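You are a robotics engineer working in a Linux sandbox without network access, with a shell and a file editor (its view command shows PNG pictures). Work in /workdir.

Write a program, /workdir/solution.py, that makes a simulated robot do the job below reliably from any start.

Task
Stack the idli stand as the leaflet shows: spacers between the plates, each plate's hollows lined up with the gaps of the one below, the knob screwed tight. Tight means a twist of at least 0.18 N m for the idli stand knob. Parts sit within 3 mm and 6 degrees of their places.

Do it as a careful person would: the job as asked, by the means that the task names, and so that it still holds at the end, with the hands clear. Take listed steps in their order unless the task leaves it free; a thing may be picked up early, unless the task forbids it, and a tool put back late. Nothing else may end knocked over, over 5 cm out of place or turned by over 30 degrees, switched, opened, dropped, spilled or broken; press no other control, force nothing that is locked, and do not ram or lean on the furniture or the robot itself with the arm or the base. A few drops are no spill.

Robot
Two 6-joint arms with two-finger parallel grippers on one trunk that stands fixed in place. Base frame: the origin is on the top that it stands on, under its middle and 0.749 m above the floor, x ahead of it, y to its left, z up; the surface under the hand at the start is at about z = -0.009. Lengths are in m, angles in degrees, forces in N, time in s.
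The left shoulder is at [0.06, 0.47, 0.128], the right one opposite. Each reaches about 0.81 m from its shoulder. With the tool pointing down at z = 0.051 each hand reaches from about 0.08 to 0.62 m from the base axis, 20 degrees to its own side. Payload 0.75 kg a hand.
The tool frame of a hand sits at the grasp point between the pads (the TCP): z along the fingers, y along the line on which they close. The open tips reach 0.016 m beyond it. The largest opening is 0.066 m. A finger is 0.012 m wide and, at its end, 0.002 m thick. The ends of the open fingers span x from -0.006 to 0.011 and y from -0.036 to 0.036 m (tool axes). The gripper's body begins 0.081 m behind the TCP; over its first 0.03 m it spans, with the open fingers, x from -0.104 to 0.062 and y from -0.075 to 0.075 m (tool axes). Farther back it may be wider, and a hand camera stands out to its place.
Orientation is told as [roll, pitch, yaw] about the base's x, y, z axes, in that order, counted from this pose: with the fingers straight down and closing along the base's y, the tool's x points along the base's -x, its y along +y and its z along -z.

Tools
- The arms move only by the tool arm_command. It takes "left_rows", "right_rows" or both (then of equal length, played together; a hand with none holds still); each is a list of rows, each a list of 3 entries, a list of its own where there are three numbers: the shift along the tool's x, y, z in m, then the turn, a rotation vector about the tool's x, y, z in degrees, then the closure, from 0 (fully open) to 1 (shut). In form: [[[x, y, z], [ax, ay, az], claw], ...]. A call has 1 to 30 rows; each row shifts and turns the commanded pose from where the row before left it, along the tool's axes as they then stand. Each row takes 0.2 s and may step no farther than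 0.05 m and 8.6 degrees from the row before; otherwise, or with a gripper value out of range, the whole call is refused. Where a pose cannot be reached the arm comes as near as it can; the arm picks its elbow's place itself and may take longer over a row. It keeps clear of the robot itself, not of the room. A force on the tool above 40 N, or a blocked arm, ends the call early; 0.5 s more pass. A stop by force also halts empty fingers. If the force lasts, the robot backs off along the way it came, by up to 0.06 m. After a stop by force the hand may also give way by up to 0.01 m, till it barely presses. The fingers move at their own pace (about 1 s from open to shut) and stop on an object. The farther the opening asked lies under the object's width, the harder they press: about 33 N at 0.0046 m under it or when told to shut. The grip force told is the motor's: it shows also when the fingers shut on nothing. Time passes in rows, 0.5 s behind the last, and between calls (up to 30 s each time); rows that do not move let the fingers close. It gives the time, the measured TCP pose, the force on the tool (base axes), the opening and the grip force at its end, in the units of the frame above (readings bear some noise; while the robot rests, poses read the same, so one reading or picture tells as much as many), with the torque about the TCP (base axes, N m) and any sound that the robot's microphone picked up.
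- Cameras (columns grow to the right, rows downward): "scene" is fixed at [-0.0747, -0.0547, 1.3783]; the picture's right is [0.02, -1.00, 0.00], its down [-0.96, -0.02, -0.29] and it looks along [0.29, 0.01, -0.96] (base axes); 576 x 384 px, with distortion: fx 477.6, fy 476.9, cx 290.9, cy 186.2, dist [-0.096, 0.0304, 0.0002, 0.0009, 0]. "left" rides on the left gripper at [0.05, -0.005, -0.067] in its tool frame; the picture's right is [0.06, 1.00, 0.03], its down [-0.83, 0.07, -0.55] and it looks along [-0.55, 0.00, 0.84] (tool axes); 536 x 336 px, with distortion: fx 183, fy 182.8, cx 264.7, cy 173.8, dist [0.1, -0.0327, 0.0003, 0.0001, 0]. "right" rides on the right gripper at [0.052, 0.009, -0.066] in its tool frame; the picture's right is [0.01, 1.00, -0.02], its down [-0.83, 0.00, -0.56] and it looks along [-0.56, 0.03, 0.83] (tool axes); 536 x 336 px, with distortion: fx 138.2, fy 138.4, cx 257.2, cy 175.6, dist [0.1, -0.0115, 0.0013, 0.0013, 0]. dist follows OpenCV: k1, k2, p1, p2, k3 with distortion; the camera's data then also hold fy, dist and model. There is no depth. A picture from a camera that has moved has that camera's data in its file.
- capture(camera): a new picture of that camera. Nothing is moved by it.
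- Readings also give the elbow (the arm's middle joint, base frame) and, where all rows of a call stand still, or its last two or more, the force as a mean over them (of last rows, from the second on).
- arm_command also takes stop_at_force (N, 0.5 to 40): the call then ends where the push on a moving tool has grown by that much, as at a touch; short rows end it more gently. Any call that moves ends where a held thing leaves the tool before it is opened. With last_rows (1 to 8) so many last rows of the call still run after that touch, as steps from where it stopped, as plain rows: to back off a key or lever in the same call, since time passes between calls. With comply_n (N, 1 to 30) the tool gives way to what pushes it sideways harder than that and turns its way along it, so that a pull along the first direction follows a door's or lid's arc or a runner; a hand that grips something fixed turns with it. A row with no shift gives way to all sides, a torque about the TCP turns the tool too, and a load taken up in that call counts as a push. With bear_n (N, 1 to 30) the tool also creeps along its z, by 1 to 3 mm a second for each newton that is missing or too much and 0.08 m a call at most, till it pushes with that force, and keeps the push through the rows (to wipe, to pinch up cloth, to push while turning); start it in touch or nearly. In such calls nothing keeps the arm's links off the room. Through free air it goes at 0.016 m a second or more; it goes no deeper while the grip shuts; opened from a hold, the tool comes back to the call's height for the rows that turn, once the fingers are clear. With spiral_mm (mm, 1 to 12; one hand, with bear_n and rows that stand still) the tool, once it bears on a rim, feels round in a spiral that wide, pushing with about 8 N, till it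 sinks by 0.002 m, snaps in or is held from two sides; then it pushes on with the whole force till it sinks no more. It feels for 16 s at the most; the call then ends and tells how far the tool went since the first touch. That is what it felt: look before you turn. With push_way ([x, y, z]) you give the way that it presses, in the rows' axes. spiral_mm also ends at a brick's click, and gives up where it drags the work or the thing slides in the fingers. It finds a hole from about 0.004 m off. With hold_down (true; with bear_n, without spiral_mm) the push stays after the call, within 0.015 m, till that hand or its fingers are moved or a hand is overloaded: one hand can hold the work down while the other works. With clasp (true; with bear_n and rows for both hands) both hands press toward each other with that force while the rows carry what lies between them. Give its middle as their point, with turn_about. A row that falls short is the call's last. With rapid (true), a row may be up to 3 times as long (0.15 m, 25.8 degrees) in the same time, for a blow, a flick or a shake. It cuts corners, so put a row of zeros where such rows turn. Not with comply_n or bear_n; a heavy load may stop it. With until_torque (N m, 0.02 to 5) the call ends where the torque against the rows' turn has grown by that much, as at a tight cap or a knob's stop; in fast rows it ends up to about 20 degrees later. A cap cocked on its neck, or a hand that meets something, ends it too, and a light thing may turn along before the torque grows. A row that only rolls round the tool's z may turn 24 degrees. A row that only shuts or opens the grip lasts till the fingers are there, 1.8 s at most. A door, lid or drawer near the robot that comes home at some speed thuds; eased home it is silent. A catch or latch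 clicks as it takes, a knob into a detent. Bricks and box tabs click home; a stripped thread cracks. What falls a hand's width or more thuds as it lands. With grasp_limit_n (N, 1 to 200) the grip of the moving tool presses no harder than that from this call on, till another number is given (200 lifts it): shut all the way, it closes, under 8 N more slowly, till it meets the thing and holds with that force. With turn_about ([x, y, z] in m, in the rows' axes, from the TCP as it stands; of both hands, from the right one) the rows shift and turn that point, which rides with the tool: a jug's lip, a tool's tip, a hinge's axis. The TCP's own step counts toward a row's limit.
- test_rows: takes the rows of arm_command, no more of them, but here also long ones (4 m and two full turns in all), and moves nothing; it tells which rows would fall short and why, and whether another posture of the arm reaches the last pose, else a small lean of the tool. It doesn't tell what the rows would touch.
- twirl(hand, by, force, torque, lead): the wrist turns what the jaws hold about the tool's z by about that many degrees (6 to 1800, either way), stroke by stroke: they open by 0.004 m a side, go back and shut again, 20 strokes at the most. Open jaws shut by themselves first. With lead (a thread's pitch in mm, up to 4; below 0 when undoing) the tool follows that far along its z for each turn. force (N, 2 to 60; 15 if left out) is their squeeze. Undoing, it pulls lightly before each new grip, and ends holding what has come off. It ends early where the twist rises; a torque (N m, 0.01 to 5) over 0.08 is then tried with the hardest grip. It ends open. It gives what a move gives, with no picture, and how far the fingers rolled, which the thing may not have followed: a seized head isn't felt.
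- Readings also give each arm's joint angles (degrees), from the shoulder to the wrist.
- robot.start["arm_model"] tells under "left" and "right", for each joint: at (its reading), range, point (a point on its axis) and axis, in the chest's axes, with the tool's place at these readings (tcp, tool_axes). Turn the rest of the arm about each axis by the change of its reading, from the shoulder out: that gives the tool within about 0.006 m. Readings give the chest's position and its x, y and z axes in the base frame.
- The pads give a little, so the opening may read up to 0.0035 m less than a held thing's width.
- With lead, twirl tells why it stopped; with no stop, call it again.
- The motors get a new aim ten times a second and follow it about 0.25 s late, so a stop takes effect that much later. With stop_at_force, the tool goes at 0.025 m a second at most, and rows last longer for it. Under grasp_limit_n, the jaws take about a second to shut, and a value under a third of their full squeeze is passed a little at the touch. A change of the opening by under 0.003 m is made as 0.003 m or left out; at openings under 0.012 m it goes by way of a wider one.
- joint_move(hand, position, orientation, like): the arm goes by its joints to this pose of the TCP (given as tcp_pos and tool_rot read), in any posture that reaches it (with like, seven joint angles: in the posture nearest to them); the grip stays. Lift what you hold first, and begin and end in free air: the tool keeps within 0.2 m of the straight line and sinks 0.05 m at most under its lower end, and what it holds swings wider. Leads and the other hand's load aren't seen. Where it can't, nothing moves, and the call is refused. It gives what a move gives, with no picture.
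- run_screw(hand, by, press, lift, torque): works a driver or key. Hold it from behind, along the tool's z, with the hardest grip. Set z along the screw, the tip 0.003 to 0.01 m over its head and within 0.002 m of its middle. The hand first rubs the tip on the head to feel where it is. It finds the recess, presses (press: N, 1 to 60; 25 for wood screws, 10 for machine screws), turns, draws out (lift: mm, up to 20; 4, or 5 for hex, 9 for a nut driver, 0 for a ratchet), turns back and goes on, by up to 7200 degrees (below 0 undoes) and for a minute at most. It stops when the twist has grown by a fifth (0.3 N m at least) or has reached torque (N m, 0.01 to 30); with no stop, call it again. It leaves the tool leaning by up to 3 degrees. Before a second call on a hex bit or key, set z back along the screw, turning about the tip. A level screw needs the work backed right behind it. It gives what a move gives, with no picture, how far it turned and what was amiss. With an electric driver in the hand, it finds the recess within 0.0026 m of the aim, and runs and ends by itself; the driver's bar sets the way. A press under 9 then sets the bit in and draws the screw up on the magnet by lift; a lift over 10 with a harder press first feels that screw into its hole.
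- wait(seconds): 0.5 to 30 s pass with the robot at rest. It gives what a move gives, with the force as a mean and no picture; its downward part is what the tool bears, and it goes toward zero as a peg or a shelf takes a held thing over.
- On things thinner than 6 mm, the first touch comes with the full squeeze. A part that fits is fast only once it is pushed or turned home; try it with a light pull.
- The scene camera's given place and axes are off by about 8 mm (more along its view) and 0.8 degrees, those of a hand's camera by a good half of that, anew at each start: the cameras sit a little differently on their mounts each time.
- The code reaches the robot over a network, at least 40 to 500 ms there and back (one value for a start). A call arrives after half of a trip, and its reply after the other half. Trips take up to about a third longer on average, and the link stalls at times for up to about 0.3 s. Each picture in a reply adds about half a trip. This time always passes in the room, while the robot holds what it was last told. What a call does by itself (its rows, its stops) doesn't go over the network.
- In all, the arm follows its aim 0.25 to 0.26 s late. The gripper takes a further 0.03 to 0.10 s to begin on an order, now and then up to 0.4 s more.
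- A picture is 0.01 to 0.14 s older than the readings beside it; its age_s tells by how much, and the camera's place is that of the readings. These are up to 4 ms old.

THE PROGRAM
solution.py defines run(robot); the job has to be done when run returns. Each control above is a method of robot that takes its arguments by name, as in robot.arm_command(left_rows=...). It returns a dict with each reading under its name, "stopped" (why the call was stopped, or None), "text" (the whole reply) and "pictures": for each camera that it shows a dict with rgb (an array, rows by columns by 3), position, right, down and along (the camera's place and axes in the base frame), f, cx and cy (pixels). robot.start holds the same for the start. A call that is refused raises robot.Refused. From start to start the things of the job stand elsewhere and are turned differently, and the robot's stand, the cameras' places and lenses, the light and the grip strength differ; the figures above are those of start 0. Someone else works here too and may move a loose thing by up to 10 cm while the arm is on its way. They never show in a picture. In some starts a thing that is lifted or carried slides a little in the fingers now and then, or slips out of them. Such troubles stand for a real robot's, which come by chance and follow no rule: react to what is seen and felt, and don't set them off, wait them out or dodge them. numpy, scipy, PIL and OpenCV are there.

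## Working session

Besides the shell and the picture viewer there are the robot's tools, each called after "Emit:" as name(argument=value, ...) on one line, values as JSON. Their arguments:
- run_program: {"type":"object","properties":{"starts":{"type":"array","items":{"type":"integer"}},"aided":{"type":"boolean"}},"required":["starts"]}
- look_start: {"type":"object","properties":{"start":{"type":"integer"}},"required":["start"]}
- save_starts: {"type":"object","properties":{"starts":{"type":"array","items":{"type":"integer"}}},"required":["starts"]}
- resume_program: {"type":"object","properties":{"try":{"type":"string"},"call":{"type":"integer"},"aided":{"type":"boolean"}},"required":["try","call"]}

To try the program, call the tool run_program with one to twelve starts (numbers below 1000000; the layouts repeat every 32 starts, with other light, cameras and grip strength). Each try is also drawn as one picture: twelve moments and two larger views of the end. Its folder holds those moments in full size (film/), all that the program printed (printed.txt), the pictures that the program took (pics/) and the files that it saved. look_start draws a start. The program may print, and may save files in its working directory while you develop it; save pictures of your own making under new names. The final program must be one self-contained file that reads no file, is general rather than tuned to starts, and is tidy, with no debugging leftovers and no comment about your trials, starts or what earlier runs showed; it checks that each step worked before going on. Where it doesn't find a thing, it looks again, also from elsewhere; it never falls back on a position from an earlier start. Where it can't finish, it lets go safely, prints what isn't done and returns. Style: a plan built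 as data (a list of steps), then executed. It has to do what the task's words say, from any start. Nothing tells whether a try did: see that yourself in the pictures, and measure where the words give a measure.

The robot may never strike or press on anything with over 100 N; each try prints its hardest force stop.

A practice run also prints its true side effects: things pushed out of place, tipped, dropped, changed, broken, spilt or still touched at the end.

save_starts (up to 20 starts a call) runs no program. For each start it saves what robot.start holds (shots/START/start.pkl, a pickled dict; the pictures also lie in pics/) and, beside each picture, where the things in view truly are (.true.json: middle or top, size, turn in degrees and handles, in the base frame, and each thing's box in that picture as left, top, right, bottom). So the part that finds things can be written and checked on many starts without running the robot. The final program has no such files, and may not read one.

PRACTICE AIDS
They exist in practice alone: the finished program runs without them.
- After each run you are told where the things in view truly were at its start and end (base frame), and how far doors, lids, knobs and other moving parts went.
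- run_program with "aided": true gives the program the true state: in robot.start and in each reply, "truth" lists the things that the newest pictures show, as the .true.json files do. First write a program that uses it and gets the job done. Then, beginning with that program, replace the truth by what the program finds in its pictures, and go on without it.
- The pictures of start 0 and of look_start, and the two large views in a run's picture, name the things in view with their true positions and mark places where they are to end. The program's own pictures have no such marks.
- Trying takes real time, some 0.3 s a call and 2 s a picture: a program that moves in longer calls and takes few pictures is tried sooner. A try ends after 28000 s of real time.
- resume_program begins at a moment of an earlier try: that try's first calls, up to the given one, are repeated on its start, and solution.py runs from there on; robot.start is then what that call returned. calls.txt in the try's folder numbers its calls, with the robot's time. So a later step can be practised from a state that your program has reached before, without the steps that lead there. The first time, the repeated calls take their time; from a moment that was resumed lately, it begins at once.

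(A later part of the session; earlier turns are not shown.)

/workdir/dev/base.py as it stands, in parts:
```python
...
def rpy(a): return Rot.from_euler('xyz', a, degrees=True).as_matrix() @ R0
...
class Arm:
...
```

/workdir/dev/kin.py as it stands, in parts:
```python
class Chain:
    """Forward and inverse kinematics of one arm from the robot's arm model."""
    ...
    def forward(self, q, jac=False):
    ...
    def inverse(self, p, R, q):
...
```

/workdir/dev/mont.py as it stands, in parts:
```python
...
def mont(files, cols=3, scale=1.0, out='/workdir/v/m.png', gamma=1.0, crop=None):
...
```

View /workdir/v/m.png

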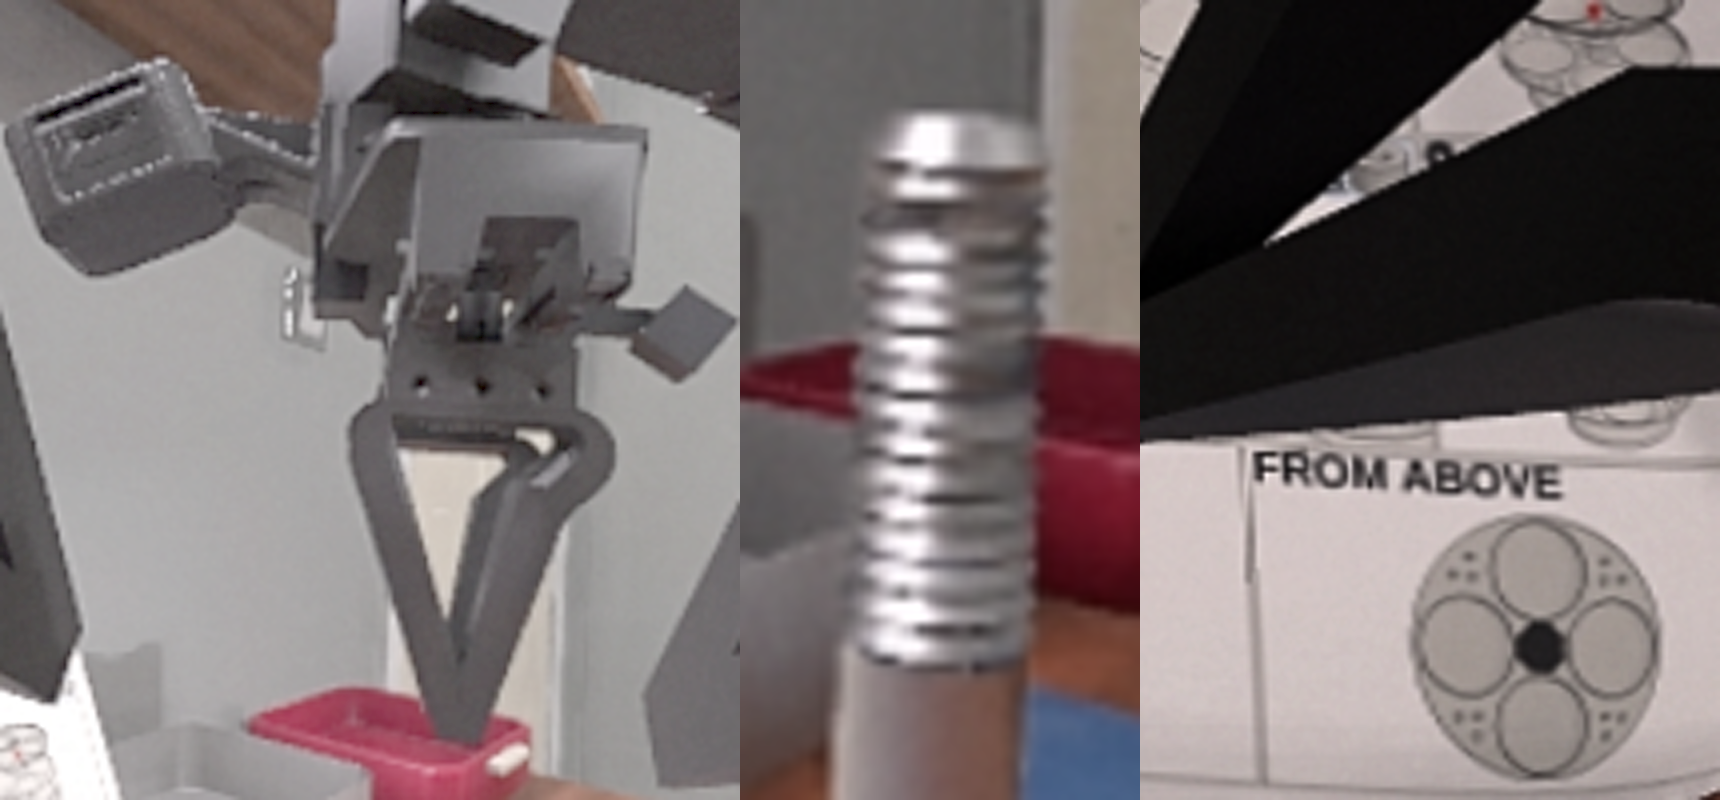

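```bash
cd /workdir && cat > dev/e3.py <<'EOF'
def run(robot):
    T = robot.start['truth']
    C = Chain(robot.start['arm_model']['right'], np.array(robot.start['chest position']))
    L, A = Arm(robot, 'left'), Arm(robot, 'right')
    A.show = lambda: None
    L.go([0.3, 0.45, 0.25], rpy([0, 0, 0]))
    foot = [t for t in T if t['name'] == 'idli stand foot'][0]
    fx, fy = foot['centre'][:2]; z0, z1 = foot['foot_top_z']
    plates = sorted([t['centre'] for t in T if t['name'] == 'idli plate'], key=lambda c: c[1])
    log = []
    def go(p, lean, dyaw, pic=True):
        az = np.degrees(np.arctan2(p[1] + 0.47, p[0] - 0.06))
        A.go(p, rpy([0, lean, az + dyaw]))
        rec = dict(cp=A.cp, cR=A.cR, r={k: v for k, v in A.r.items() if k not in ('pictures', 'truth')})
        if pic: rec['pic'] = robot.capture(camera='right')['pictures']['right']
        log.append(rec)
    go(A.cp * [1, 1, 0] + [0, 0, 0.24], 0, -30)
    a, b = plates[:2]
    for p, lean, dy in (([0.3, -0.3, 0.22], 25, -30), ([0.3, -0.3, 0.22], 10, 40), ([a[0], a[1], 0.15], 25, 0), ([a[0], a[1], 0.08], 30, 0), ([a[0], a[1], 0.08], 0, 0),
                        ([a[0], a[1], 0.08], -32, 50), ([a[0], a[1], 0.08], -32, 90), ([a[0], a[1], 0.14], -32, 50), ([b[0], b[1], 0.14], -32, 40), ([b[0], b[1], 0.08], -32, 40),
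                        ([b[0], b[1], 0.08], -32, 0), ([b[0], b[1], 0.08], -32, -30), ([b[0], b[1], 0.08], 0, 0), ([b[0], b[1], 0.08], 25, 0), ([b[0], b[1], 0.2], 0, 0), ([b[0], b[1], 0.24], 0, 80),
                        ([fx, fy, 0.24], 0, 0), ([fx, fy, 0.225], 0, 60), ([fx, fy, 0.225], 0, 120), ([fx, fy, 0.225], 0, 60), ([fx, fy, 0.225], 0, 0), ([fx, fy, 0.225], 0, -60), ([fx, fy, 0.225], 0, -120),
                        ([fx, fy, 0.23], -32, -40), ([fx, fy, 0.23], -32, 0), ([fx, fy, 0.23], -32, 30), ([fx, fy, 0.23], -32, 0)):
        go(np.array(p), lean, dy)
    c = np.array([fx, fy, 0.24])
    for d in np.vstack([np.eye(3), -np.eye(3)]):
        go(c + 0.02 * d, -32, 0, False); go(c, -32, 0)
    rng = np.random.default_rng(0)
    q0 = C.inverse(A.cp, A.cR, np.radians(A.r['right_joint angles'])[C.USED])
    for k in range(40):
        q = q0 + np.radians(rng.uniform(-1.2, 1.2, 6))
        A.go(*C.forward(q), still=k % 2)
        log.append(dict(cp=A.cp, cR=A.cR, r={k: v for k, v in A.r.items() if k not in ('pictures', 'truth')}))
    pickle.dump(dict(log=log, start=dict(robot.start)), open('log.pkl', 'wb'))
EOF
cat dev/base.py dev/kin.py dev/e3.py > solution.py
```

```text
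(no output)
```

Emit:
run_program(starts=[1,9,14], aided=true)

```text
start 1: the program ran to its end; ended at 157 s after 115 calls; force stops 0; side effects: none; picture: runs/006_start1/film.png
truly, at the start (base frame, m): idli plate middle [0.336, 0.245, 0.021], turned 178.0 degrees; steel spacer middle [0.291, 0.127, 0.015], turned -176.0 degrees; idli plate middle [0.422, -0.203, 0.021], turned -165.0 degrees; steel spacer middle [0.275, 0.051, 0.015], turned -143.0 degrees; idli plate middle [0.444, 0.08, 0.021], turned 179.0 degrees; steel spacer middle [0.235, -0.162, 0.015], turned 42.0 degrees; idli plate middle [0.274, -0.36, 0.021], turned -98.0 degrees; idli stand knob middle [0.229, -0.233, 0.021], turned 117.0 degrees; idli stand foot middle [0.328, -0.054, 0.098], turned -95.0 degrees; blue work board middle [0.366, -0.057, 0.006], turned -95.0 degrees; idli stand leaflet middle [0.64, -0.081, 0.128], turned -95.0 degrees; steel liner middle [0.615, -0.425, 0.028], turned -95.0 degrees
truly, at the end (base frame, m): idli plate middle [0.336, 0.245, 0.021], turned 178.0 degrees; steel spacer middle [0.291, 0.127, 0.015], turned -176.0 degrees; idli plate middle [0.422, -0.203, 0.021], turned -165.0 degrees; steel spacer middle [0.275, 0.051, 0.015], turned -143.0 degrees; idli plate middle [0.444, 0.08, 0.021], turned 179.0 degrees; steel spacer middle [0.235, -0.162, 0.015], turned 42.0 degrees; idli plate middle [0.274, -0.36, 0.021], turned -98.0 degrees; idli stand knob middle [0.229, -0.233, 0.021], turned 117.0 degrees; idli stand foot middle [0.328, -0.054, 0.098], turned -95.0 degrees; blue work board middle [0.366, -0.057, 0.006], turned -95.0 degrees; idli stand leaflet middle [0.64, -0.081, 0.128], turned -95.0 degrees
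l t 3.5 cmd [0.3  0.45 0.25] [0. 0. 0.] err [ 1.5  0.  -1.5] [-0.9 -0.2  0.1] F [5.1, -1.0, 2.7] [0.06, -0.09, 0.07] op 0.066 0.0 q [4.0, -22.1, 0.0, 108.3, 0.9, 93.6, 4.1] None

start 9: the program ran to its end; ended at 114 s after 115 calls; force stops 0; side effects: none; picture: runs/006_start9/film.png
truly, at the start (base frame, m): idli plate middle [0.297, 0.212, 0.016], turned 47.0 degrees; steel spacer middle [0.248, 0.069, 0.011], turned 38.0 degrees; idli plate middle [0.416, -0.247, 0.016], turned 15.0 degrees; steel spacer middle [0.238, 0.013, 0.011], turned -21.0 degrees; idli plate middle [0.42, 0.066, 0.016], turned -2.0 degrees; steel spacer middle [0.233, -0.217, 0.011], turned 81.0 degrees; idli plate middle [0.259, -0.405, 0.016], turned 139.0 degrees; idli stand knob middle [0.247, -0.264, 0.017], turned -161.0 degrees; idli stand foot middle [0.304, -0.093, 0.096], turned -92.0 degrees; blue work board middle [0.344, -0.095, 0.001], turned -92.0 degrees; idli stand leaflet middle [0.619, -0.104, 0.127], turned -92.0 degrees; steel liner middle [0.611, -0.449, 0.026], turned -92.0 degrees
truly, at the end (base frame, m): idli plate middle [0.297, 0.212, 0.016], turned 47.0 degrees; steel spacer middle [0.248, 0.069, 0.011], turned 38.0 degrees; idli plate middle [0.416, -0.247, 0.016], turned 15.0 degrees; steel spacer middle [0.238, 0.013, 0.011], turned -21.0 degrees; idli plate middle [0.42, 0.066, 0.016], turned -2.0 degrees; idli plate middle [0.259, -0.405, 0.016], turned 139.0 degrees; idli stand foot middle [0.304, -0.093, 0.096], turned -92.0 degrees; blue work board middle [0.344, -0.095, 0.001], turned -92.0 degrees; idli stand leaflet middle [0.619, -0.104, 0.127], turned -92.0 degrees
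l t 3.2 cmd [0.3  0.45 0.25] [0. 0. 0.] err [ 2.3  0.2 -0.9] [-0.8 -0.2  0.3] F [4.7, -0.6, 2.6] [0.06, -0.06, 0.08] op 0.0661 0.2 q [4.0, -21.9, 0.0, 108.1, 0.8, 93.7, 4.3] None

start 14: the program ran to its end; ended at 118 s after 115 calls; force stops 0; side effects: none; picture: runs/006_start14/film.png
truly, at the start (base frame, m): idli plate middle [0.297, 0.161, 0.014], turned -94.0 degrees; steel spacer middle [0.266, 0.039, 0.009], turned 154.0 degrees; idli plate middle [0.409, -0.26, 0.014], turned 165.0 degrees; steel spacer middle [0.241, -0.037, 0.009], turned 26.0 degrees; idli plate middle [0.415, 0.028, 0.014], turned 115.0 degrees; steel spacer middle [0.261, -0.257, 0.009], turned -159.0 degrees; idli plate middle [0.304, -0.412, 0.014], turned 171.0 degrees; idli stand knob middle [0.25, -0.309, 0.014], turned 156.0 degrees; idli stand foot middle [0.313, -0.131, 0.091], turned -87.0 degrees; blue work board middle [0.352, -0.128, -0.001], turned -87.0 degrees; idli stand leaflet middle [0.626, -0.113, 0.123], turned -87.0 degrees
truly, at the end (base frame, m): idli plate middle [0.297, 0.161, 0.014], turned -94.0 degrees; steel spacer middle [0.266, 0.039, 0.009], turned 154.0 degrees; idli plate middle [0.409, -0.26, 0.014], turned 165.0 degrees; steel spacer middle [0.241, -0.037, 0.009], turned 26.0 degrees; idli plate middle [0.415, 0.028, 0.014], turned 115.0 degrees; steel spacer middle [0.261, -0.257, 0.009], turned -159.0 degrees; idli plate middle [0.304, -0.412, 0.014], turned 171.0 degrees; idli stand knob middle [0.25, -0.309, 0.014], turned 156.0 degrees; idli stand foot middle [0.313, -0.131, 0.091], turned -87.0 degrees; blue work board middle [0.352, -0.128, -0.001], turned -87.0 degrees; idli stand leaflet middle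 [0.626, -0.113, 0.123], turned -87.0 degrees
l t 3.6 cmd [0.3  0.45 0.25] [0. 0. 0.] err [ 0.5 -0.9 -1.9] [-1.  0.  0.] F [4.0, -1.0, 2.6] [0.04, -0.08, 0.06] op 0.0659 0.0 q [4.2, -22.2, 0.0, 108.5, 1.0, 93.7, 4.1] None
```

```bash
cd /workdir && cat > /tmp/t.py <<'EOF'
exec(open('/workdir/dev/base.py').read()); exec(open('/workdir/dev/kin.py').read())
for s in (1,9,14):
    d=pickle.load(open(f'/workdir/runs/006_start{s}/log.pkl','rb'))
    C=Chain(d['start']['arm_model']['right'],np.array(d['start']['chest position']))
    Q=[];QC=[];TAU=[]
    for e in d['log']:
        r=e['r']; q=np.radians(r['right_joint angles'])[C.USED]
        q2=C.inverse(np.array(r['right_tcp_pos']),rpy(r['right_tool_rot']),q)
        Q.append(q2); QC.append(C.inverse(e['cp'],e['cR'],q))
        J=C.forward(q,True)[2]; TAU.append(J.T@np.r_[r['right_wrist_force'],r['right_ft_torque']])
    Q=np.degrees(Q);QC=np.degrees(QC);TAU=np.array(TAU)
    E=QC-Q
    print(s,'kp',[round(np.polyfit(np.radians(E[:,j]),-TAU[:,j],1)[0],1) for j in range(6)],[round(np.corrcoef(E[:,j],-TAU[:,j])[0,1],2) for j in range(6)])
    if s==1:
        img=np.full((800,1500,3),255,np.uint8)
    for j in range(6):
        x=(QC[1:,j]-Q[:-1,j]); y=E[1:,j]
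        ox,oy=250+500*(j%3),200+400*(j//3)
        cv2.line(img,(ox-240,oy),(ox+240,oy),(180,)*3);cv2.line(img,(ox,oy-190),(ox,oy+190),(180,)*3)
        for g in (-1,-.5,.5,1): cv2.line(img,(ox-240,int(oy-g*150)),(ox+240,int(oy-g*150)),(225,)*3)
        for k,(a,b) in enumerate(zip(x,y)):
            cv2.circle(img,(int(ox+np.clip(a,-2.8,2.8)*80),int(oy-b*150)),3,{1:(255,0,0),9:(0,160,0),14:(0,0,255)}[s],-1 if k>=39 else 1)
cv2.imwrite('/workdir/v/m.png',img)
EOF
python3 /tmp/t.py
```

```text
1 kp [np.float64(25.8), np.float64(21.2), np.float64(125.9), np.float64(1.0), np.float64(-51.3), np.float64(6.0)] [np.float64(0.4), np.float64(0.26), np.float64(0.73), np.float64(0.04), np.float64(-0.22), np.float64(0.63)]
9 kp [np.float64(24.4), np.float64(23.9), np.float64(116.8), np.float64(-0.8), np.float64(-22.8), np.float64(4.8)] [np.float64(0.48), np.float64(0.31), np.float64(0.71), np.float64(-0.04), np.float64(-0.14), np.float64(0.55)]
14 kp [np.float64(33.3), np.float64(13.7), np.float64(151.7), np.float64(1.8), np.float64(-33.9), np.float64(4.9)] [np.float64(0.57), np.float64(0.15), np.float64(0.85), np.float64(0.07), np.float64(-0.17), np.float64(0.63)]
```

View /workdir/v/m.png

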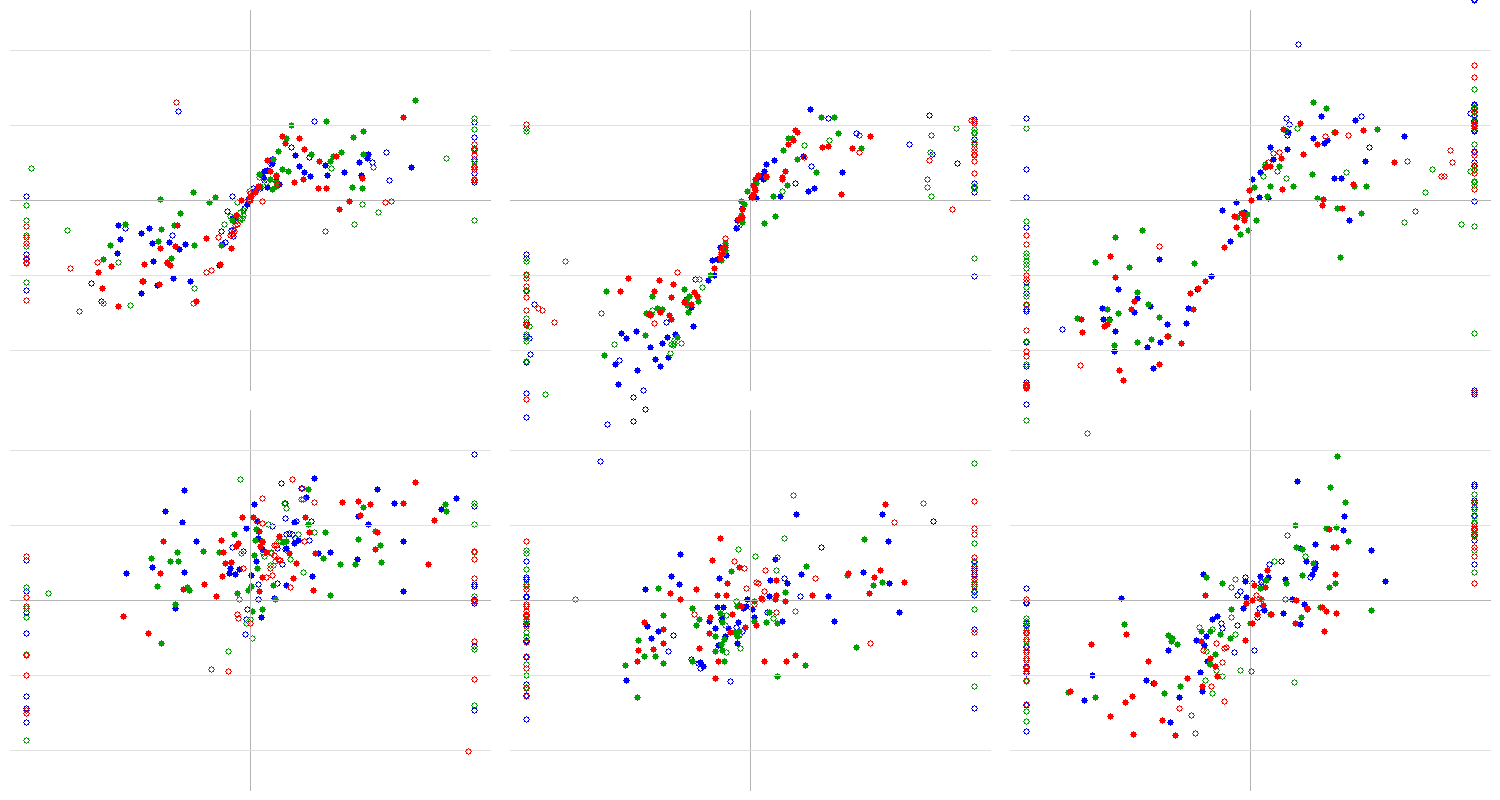

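```bash
cd /workdir && cat > /tmp/t.py <<'EOF'
import sys; sys.path.insert(0,'/workdir/dev')
from mont import mont
import pickle
ims=[]
for k in (4,7,17,25):
  for s in (1,9,14):
    d=pickle.load(open(f'/workdir/runs/006_start{s}/log.pkl','rb'))
    ims.append(d['log'][k]['pic']['rgb'][:,:,::-1].copy())
mont(ims,3)
EOF
python3 /tmp/t.py
```

```text
(no output)
```

View /workdir/v/m.png

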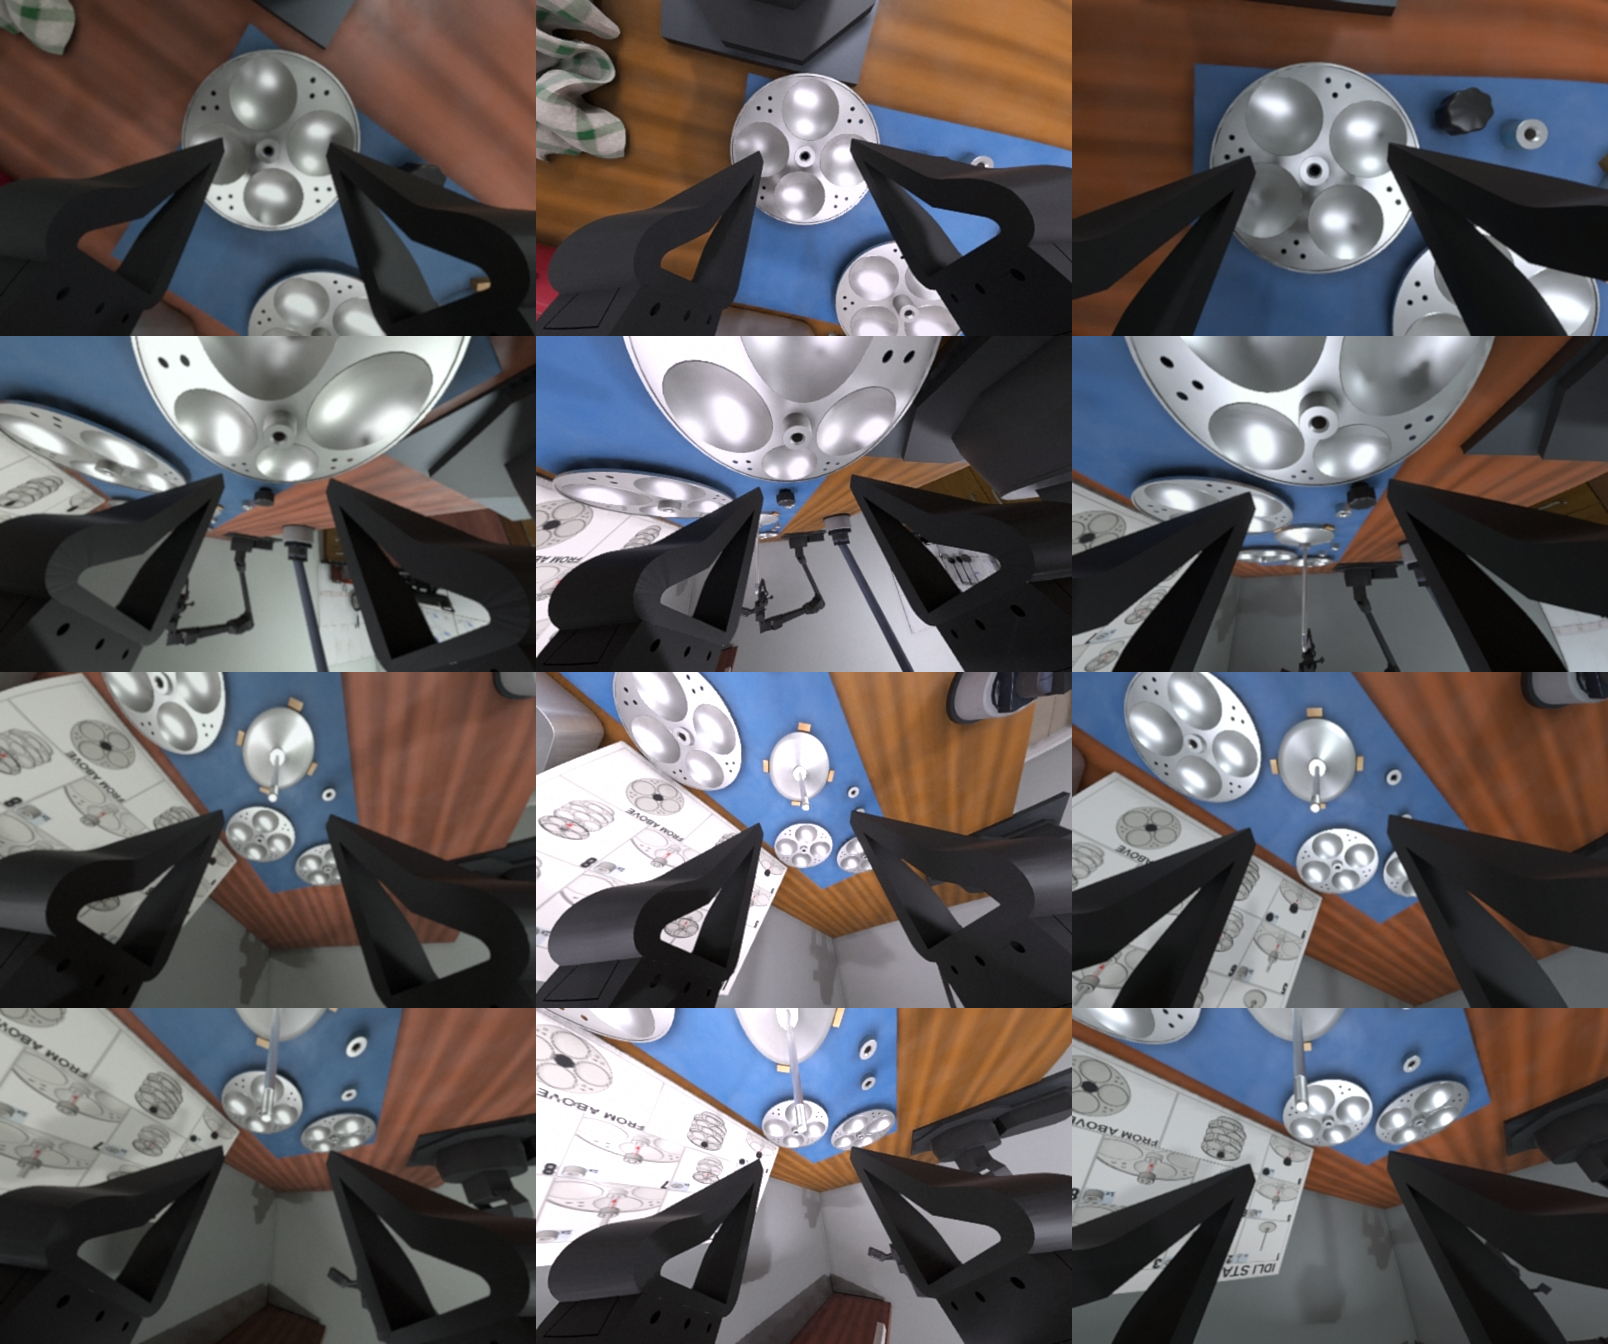

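```bash
cd /workdir && cat > dev/view.py <<'EOF'
from scipy.optimize import least_squares
from scipy import ndimage
class View:
    def __init__(self, pic):
        self.rgb = np.asarray(pic['rgb'])
        self.p = np.array(pic['position'], float)
        u, _, vt = np.linalg.svd(np.array([pic['right'], pic['down'], pic['along']], float).T)
        self.R = u @ vt
        self.K = np.array([[pic['f'], 0, pic['cx']], [0, pic.get('fy', pic['f']), pic['cy']], [0, 0, 1.]])
        self.dist = np.array(pic.get('dist', np.zeros(5)), float)
    def pixels(self, c):
        z = np.maximum(c[..., 2], 1e-4)
        x, y = c[..., 0] / z, c[..., 1] / z
        r2 = np.minimum(x * x + y * y, 1e4)
        k1, k2, p1, p2, k3 = self.dist
        g = 1 + r2 * (k1 + r2 * (k2 + r2 * k3))
        u = x * g + 2 * p1 * x * y + p2 * (r2 + 2 * x * x)
        v = y * g + p1 * (r2 + 2 * y * y) + 2 * p2 * x * y
        return np.stack([u * self.K[0, 0] + self.K[0, 2], v * self.K[1, 1] + self.K[1, 2]], -1)
    def project(self, P):
        return self.pixels((np.asarray(P) - self.p) @ self.R)
    def rays(self, uv):
        n = cv2.undistortPointsIter(np.asarray(uv, float).reshape(-1, 1, 2), self.K, self.dist, None, None, (3, 30, 1e-6))[:, 0]
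        d = np.c_[n, np.ones(len(n))]
        return d / np.linalg.norm(d, axis=1)[:, None]
EOF
cat > /tmp/t.py <<'EOF'
exec(open('/workdir/dev/base.py').read()); exec(open('/workdir/dev/view.py').read())
for i in range(32):
    d=pickle.load(open(f'/workdir/shots/{i}/start.pkl','rb'))
    if i<12: print([(d['pictures'][h]['f'],d['pictures'][h]['dist'][:2].tolist(),d['pictures'][h]['model']) for h in ('left','right')])
    assert all(p['model']=='radial' for p in d['pictures'].values())
d=pickle.load(open(f'/workdir/runs/006_start14/log.pkl','rb'))
v=View(d['log'][4]['pic'])
T=sorted([t for t in d['start']['truth'] if t['name']=='idli plate'],key=lambda t:t['centre'][1])[0]; print(T)
g=v.rgb.astype(np.float32).min(2)
c0=np.array(T['centre']); a=np.radians(np.arange(0,360,3)); circ=np.c_[np.cos(a),np.sin(a),0*a]
def pts(x,P): return v.project(P@Rot.from_rotvec([x[3],x[4],0]).as_matrix().T+c0+x[:3])
x=np.zeros(5)
for w in (25,12,5,3,2):
    uv=pts(x,circ*0.081); n=pts(x,circ*0.082)-uv; n/=np.linalg.norm(n,axis=1)[:,None]
    s=np.arange(-w,w,0.25); S=uv[:,None]+n[:,None]*s[:,None]
    pr=ndimage.map_coordinates(g,[S[...,1],S[...,0]],order=1); gr=-ndimage.gaussian_filter1d(pr,3,axis=1,order=1,mode='nearest')
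    k=gr.argmax(1); e=S[np.arange(len(a)),k]; ok=gr.max(1)>2
    x=least_squares(lambda x:((pts(x,circ*0.081)-e)*n).sum(1)[ok],x,loss='cauchy',f_scale=w/8).x
print(x[:3],np.degrees(x[3:]))
G=np.mgrid[-450:450,-450:450].transpose(1,2,0)*0.0002
P=np.dstack([G,0*G[...,0]])@Rot.from_euler('z',T['yaw'],degrees=True).as_matrix().T
m=pts(x,P).astype(np.float32)
im=cv2.remap(v.rgb[:,:,::-1],m[...,0],m[...,1],cv2.INTER_CUBIC)
for k in range(0,900,50):
    for j in range(0,900,50): cv2.circle(im,(k,j),1,(0,0,255),-1)
cv2.imwrite('/workdir/v/m.png',im)
EOF
python3 /tmp/t.py
```

```text
[(183.0, [0.1, -0.0327], 'radial'), (138.2, [0.1, -0.0115], 'radial')]
[(197.2, [0.1, -0.0408], 'radial'), (151.0, [0.0544, -0.013], 'radial')]
[(151.3, [0.1, -0.0214], 'radial'), (163.9, [0.1, -0.0245], 'radial')]
[(166.7, [0.1, -0.0275], 'radial'), (143.9, [0.086, -0.0158], 'radial')]
[(134.0, [0.0721, -0.0109], 'radial'), (148.4, [0.0834, -0.0025], 'radial')]
[(144.8, [0.0881, -0.0101], 'radial'), (166.4, [0.0772, -0.0212], 'radial')]
[(171.2, [0.1, -0.029], 'radial'), (134.0, [0.0868, -0.0118], 'radial')]
[(160.0, [0.0603, -0.0164], 'radial'), (161.5, [0.1, -0.0254], 'radial')]
[(158.2, [0.1, -0.0237], 'radial'), (158.1, [0.0653, -0.0103], 'radial')]
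[(187.8, [0.1, 0.0068], 'radial'), (133.0, [0.065, -0.0111], 'radial')]
[(139.8, [0.1, -0.0094], 'radial'), (153.4, [0.0695, -0.0163], 'radial')]
[(130.1, [0.0704, -0.0108], 'radial'), (176.9, [0.0728, -0.0222], 'radial')]
{'name': 'idli plate', 'centre': [0.304, -0.412, 0.014], 'size': [0.161, 0.161, 0.024], 'yaw': 171.0, 'tilt': 0, 'foot_top_z': [0.002, 0.026]}
[ 0.0015 -0.0017  0.0037] [0.367  1.1711]
```

View /workdir/v/m.png

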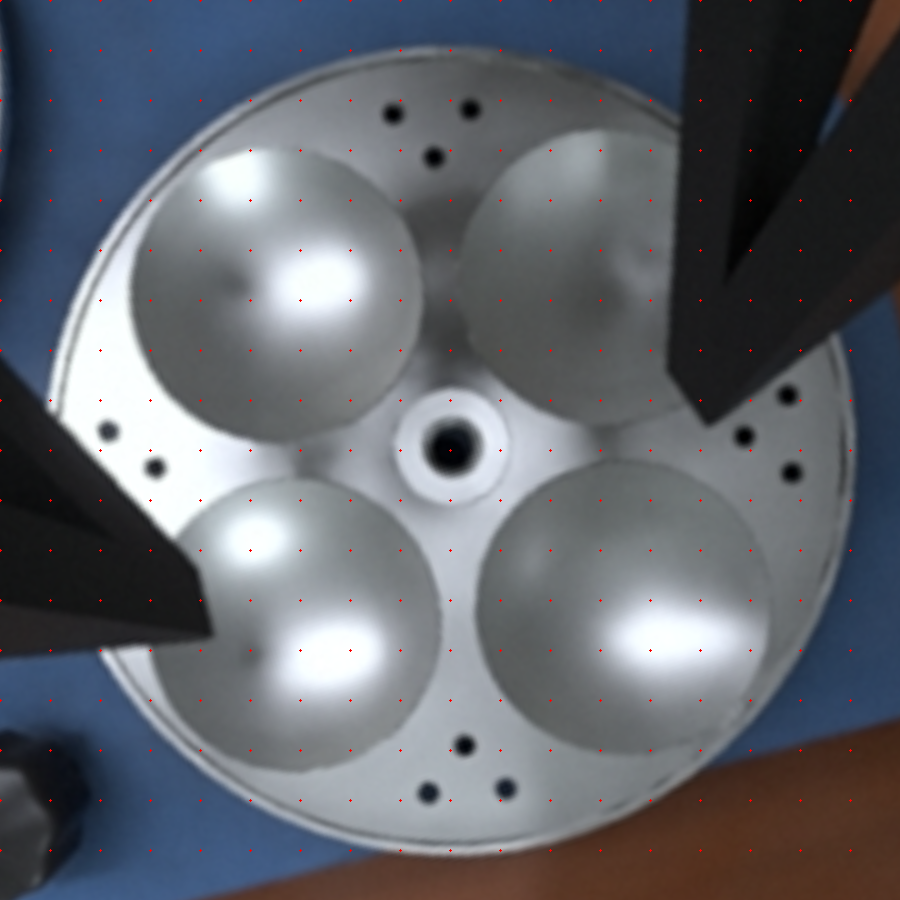

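```bash
cd /workdir && cat > /tmp/t.py <<'EOF'
exec(open('/workdir/dev/base.py').read()); exec(open('/workdir/dev/view.py').read())
import sys; sys.path.insert(0,'/workdir/dev')
from mont import mont
ims=[]
for i,h in ((1,'left'),(28,'left'),(18,'right'),(9,'right')):
    d=pickle.load(open(f'/workdir/shots/{i}/start.pkl','rb'))
    v=View(d['pictures'][h]); R=rpy(d[h+'_tool_rot']); p=np.array(d[h+'_tcp_pos'])
    c=v.project(p+R@[0,0,0.016]).astype(int); x0,y0=c[0]-133,c[1]-30
    im=cv2.resize(v.rgb[y0:y0+150,x0:x0+266,::-1],None,fx=3,fy=3,interpolation=cv2.INTER_CUBIC); im=(255*(im/255.)**0.55).astype(np.uint8)
    for sg in (-1,1):
        for P in ([0.006,0.033,0.016],[-0.006,0.033,0.016],[0.006,0.035,0.016]):
            u=(v.project(p+R@(np.array(P)*[1,sg,1]))-[x0,y0]+.5)*3
            cv2.circle(im,tuple(u.astype(int).tolist()),2,(0,0,255),-1)
    ims.append(im)
mont(ims,2)
EOF
python3 /tmp/t.py
```

```text
(no output)
```

View /workdir/v/m.png

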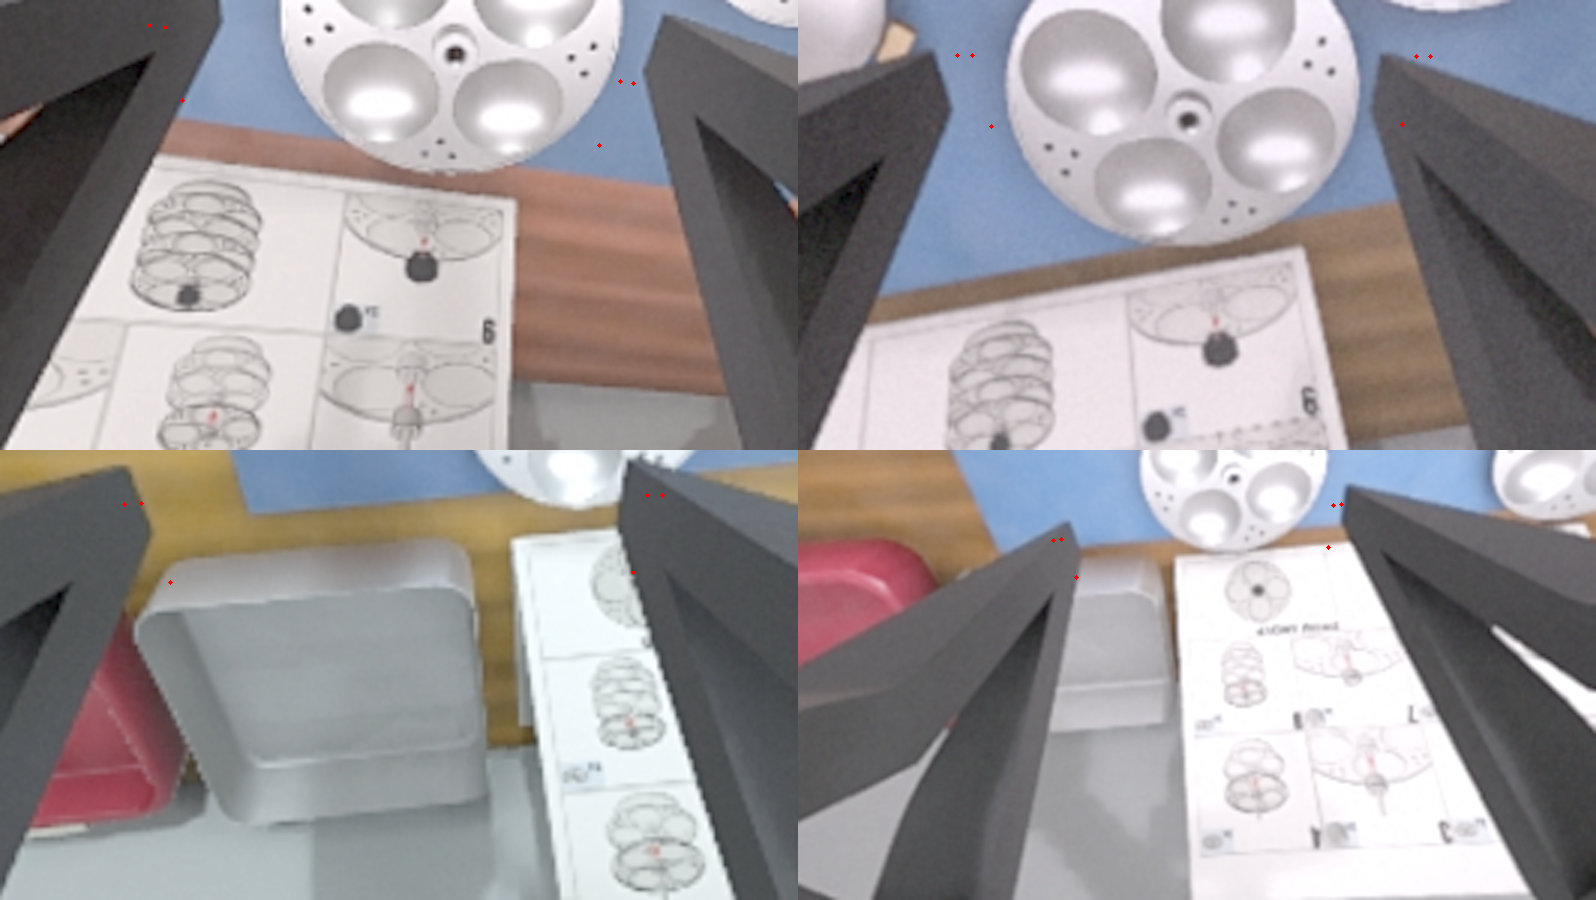

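```bash
cd /workdir && cat > /tmp/t.py <<'EOF'
exec(open('/workdir/dev/base.py').read()); exec(open('/workdir/dev/view.py').read())
import sys; sys.path.insert(0,'/workdir/dev')
from mont import mont
def outline(m, op):
    V=np.array([[m[0],m[1],-0.020],[m[2],m[3],0.016],[m[2],m[4],0.016],[m[5],m[4],0.016],[m[6],m[7],-0.040]])
    P=[];T=[];S=[]
    for sg in (-1,1):
        W=(V+[0,op/2,0])*[1,sg,1]
        for a,b,n in ((0,1,24),(2,3,8),(3,4,24)):
            t=np.linspace(0.12,0.88,n) if n==8 else np.linspace(0.04,0.96,n)
            P.append(W[a]+t[:,None]*(W[b]-W[a])); T.append(np.tile((W[b]-W[a])*0.01*sg,(n,1)))
    return np.vstack(P),np.vstack(T)
data=[]
for i in range(32):
  for h in ('left','right'):
    d=pickle.load(open(f'/workdir/shots/{i}/start.pkl','rb'))
    v=View(d['pictures'][h]); R=rpy(d[h+'_tool_rot']); p=np.array(d[h+'_tcp_pos'])
    v.p=R.T@(v.p-p); v.R=R.T@v.R; v.op=0.066
    v.g=cv2.GaussianBlur(v.rgb.astype(np.float32).max(2),(0,0),0.6); v.x=np.zeros(6)
    data.append(v)
def proj(v,x,P): return v.pixels((P-v.p-x[:3])@(v.R@cv2.Rodrigues(x[3:])[0]))
def normals(v,x,P,T):
    uv=proj(v,x,P); t=proj(v,x,P+T)-uv; t/=np.linalg.norm(t,axis=1)[:,None]; return uv,np.c_[-t[:,1],t[:,0]]
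def samp(g,S): return ndimage.map_coordinates(g,[S[...,1],S[...,0]],order=1,mode='nearest')
m=np.array([0.019,0.012,0.006,0.002,0,-0.006,-0.026,0])
P,T=outline(m,0.066)
G=np.mgrid[-14:15:2,-14:15:2,-14:15:2].reshape(3,-1).T*0.001
for v in data:
    uv,n=normals(v,v.x,P,T); U=v.pixels((P[None]-v.p-G[:,None])@v.R); lg=np.log(np.clip(cv2.GaussianBlur(v.g,(0,0),1.5),30,110))
    sc=(samp(lg,U+4*n)-samp(lg,U-4*n)).mean(1); v.x[:3]=G[sc.argmax()]
for it,w in enumerate((10,8,5,3,2.5,2.5)):
    P,T=outline(m,0.066)
    for v in data:
        uv,n=normals(v,v.x,P,T); s=np.arange(-w,w+.01,0.25); S=uv[:,None]+n[:,None]*s[:,None]
        pr=samp(v.g,S); gr=np.gradient(ndimage.gaussian_filter1d(pr,2,axis=1,mode='nearest'),axis=1)
        k=(gr/(pr+10 if w>4 else 1)).argmax(1); v.e=S[np.arange(len(S)),k]; v.n=n; v.ok=(gr.max(1)>1.5)&(k>0)&(k<len(s)-1)&(uv[:,0]>4)&(uv[:,0]<531)&(uv[:,1]<331)
    def res(z):
        P,T=outline(z[:8],0.066); o=[]
        for j,v in enumerate(data):
            x=z[8+6*j:14+6*j]; r=((proj(v,x,P)-v.e)*v.n).sum(1)*v.ok; c=w/5
            o+= [np.sign(r)*c*np.sqrt(np.log1p((r/c)**2))/0.7, x[:3]/0.004, x[3:]/0.006]
        return np.concatenate(o+[[(z[2]+z[5])/0.0002]])
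    from scipy.sparse import lil_matrix
    N=len(P)+6; sp=lil_matrix((N*64+1,8+6*64)); sp[:,:8]=1
    for j in range(64): sp[j*N:(j+1)*N,8+6*j:14+6*j]=1
    z=np.r_[m,np.concatenate([v.x for v in data])]
    from scipy.optimize._numdiff import approx_derivative
    for _ in range(4):
        J=approx_derivative(res,z,method='2-point',abs_step=1e-6,sparsity=sp); z=z-0.8*np.linalg.solve((J.T@J).toarray(),J.T@res(z))
    m=z[:8]
    for j,v in enumerate(data): v.x=z[8+6*j:14+6*j]
    X=z[8:].reshape(-1,6); print(m*1000,np.sqrt(np.mean(res(z)**2))*0.7,X.std(0),np.abs(X).max(0))
ims=[]
P,T=outline(m,0.066)
print(np.mean([((proj(v,v.x,P)-v.e)*v.n).sum(1)*v.ok for v in data],0).round(1))
for v in data[:64:8]:
    im=cv2.resize(v.rgb[:,:,::-1],None,fx=1,fy=1)
    for u in proj(v,v.x,P): cv2.circle(im,tuple(u.round().astype(int).tolist()),1,(0,0,255),-1)
    ims.append(im)
mont(ims[:6],3)
EOF
time python3 /tmp/t.py
```

```text
[ 13.0675  14.4142   5.7957  -0.2502   1.5905  -5.446  -17.1108   3.1986] 1.000222899839102 [0.0037 0.0035 0.0069 0.0061 0.0113 0.0091] [0.0116 0.0111 0.0365 0.0131 0.0411 0.0417]
[ 13.0845  15.7599   5.153    1.4881   0.8046  -4.8077 -22.7753   5.1676] 0.5805083328088033 [0.0039 0.0032 0.0062 0.0045 0.006  0.0069] [0.0116 0.0092 0.0307 0.0111 0.022  0.0275]
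[ 12.8762  16.4434   5.0938   1.9114   0.7991  -4.7348 -23.828    5.7535] 0.35258999217300974 [0.0039 0.0032 0.0062 0.0045 0.0048 0.0066] [0.0123 0.0079 0.0311 0.0109 0.0121 0.0272]
[ 12.6868  17.6932   5.085    3.0928   0.4886  -4.7213 -24.0311   5.65  ] 0.266608993994758 [0.0039 0.0031 0.006  0.0039 0.0044 0.006 ] [0.0123 0.0073 0.0301 0.0094 0.0124 0.0253]
[ 12.6435  17.8654   5.079    3.1757   0.524   -4.7114 -24.1965   5.7676] 0.24717621288942876 [0.0039 0.0031 0.0059 0.0038 0.0041 0.0058] [0.0122 0.0074 0.0288 0.0094 0.0119 0.0242]
[ 12.6217  17.9923   5.0675   3.2582   0.528   -4.7012 -24.2159   5.7909] 0.24345807301656358 [0.0039 0.0031 0.0058 0.0038 0.0041 0.0057] [0.0122 0.0074 0.0284 0.0093 0.0121 0.0241]
[ 0.  -0.1 -0.1 -0.   0.   0.  -0.  -0.  -0.   0.  -0.   0.  -0.  -0.  -0.  -0.  -0.  -0.   0.  -0.  -0.  -0.   0.  -0.   0.   0.   0.   0.   0.  -0.1 -0.  -0.  -0.  -0.1  0.  -0.   0.   0.  -0.
  0.   0.  -0.   0.  -0.   0.  -0.  -0.  -0.  -0.  -0.1 -0.  -0.  -0.  -0.  -0.  -0.  -0.  -0.  -0.  -0.  -0.  -0.  -0.  -0.   0.  -0.1 -0.  -0.  -0.  -0.  -0.  -0.1 -0.  -0.1 -0.1 -0.  -0.  -0.
 -0.   0.  -0.  -0.  -0.  -0.  -0.1 -0.1 -0.1 -0.1 -0.  -0.  -0.1 -0.1 -0.1 -0.  -0.  -0.  -0.1 -0.  -0.  -0.  -0.  -0.  -0.  -0.  -0.  -0.  -0.  -0.  -0.   0.  -0.  -0. ]
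real	0m4.181s
user	0m4.197s
sys	0m0.176s
```

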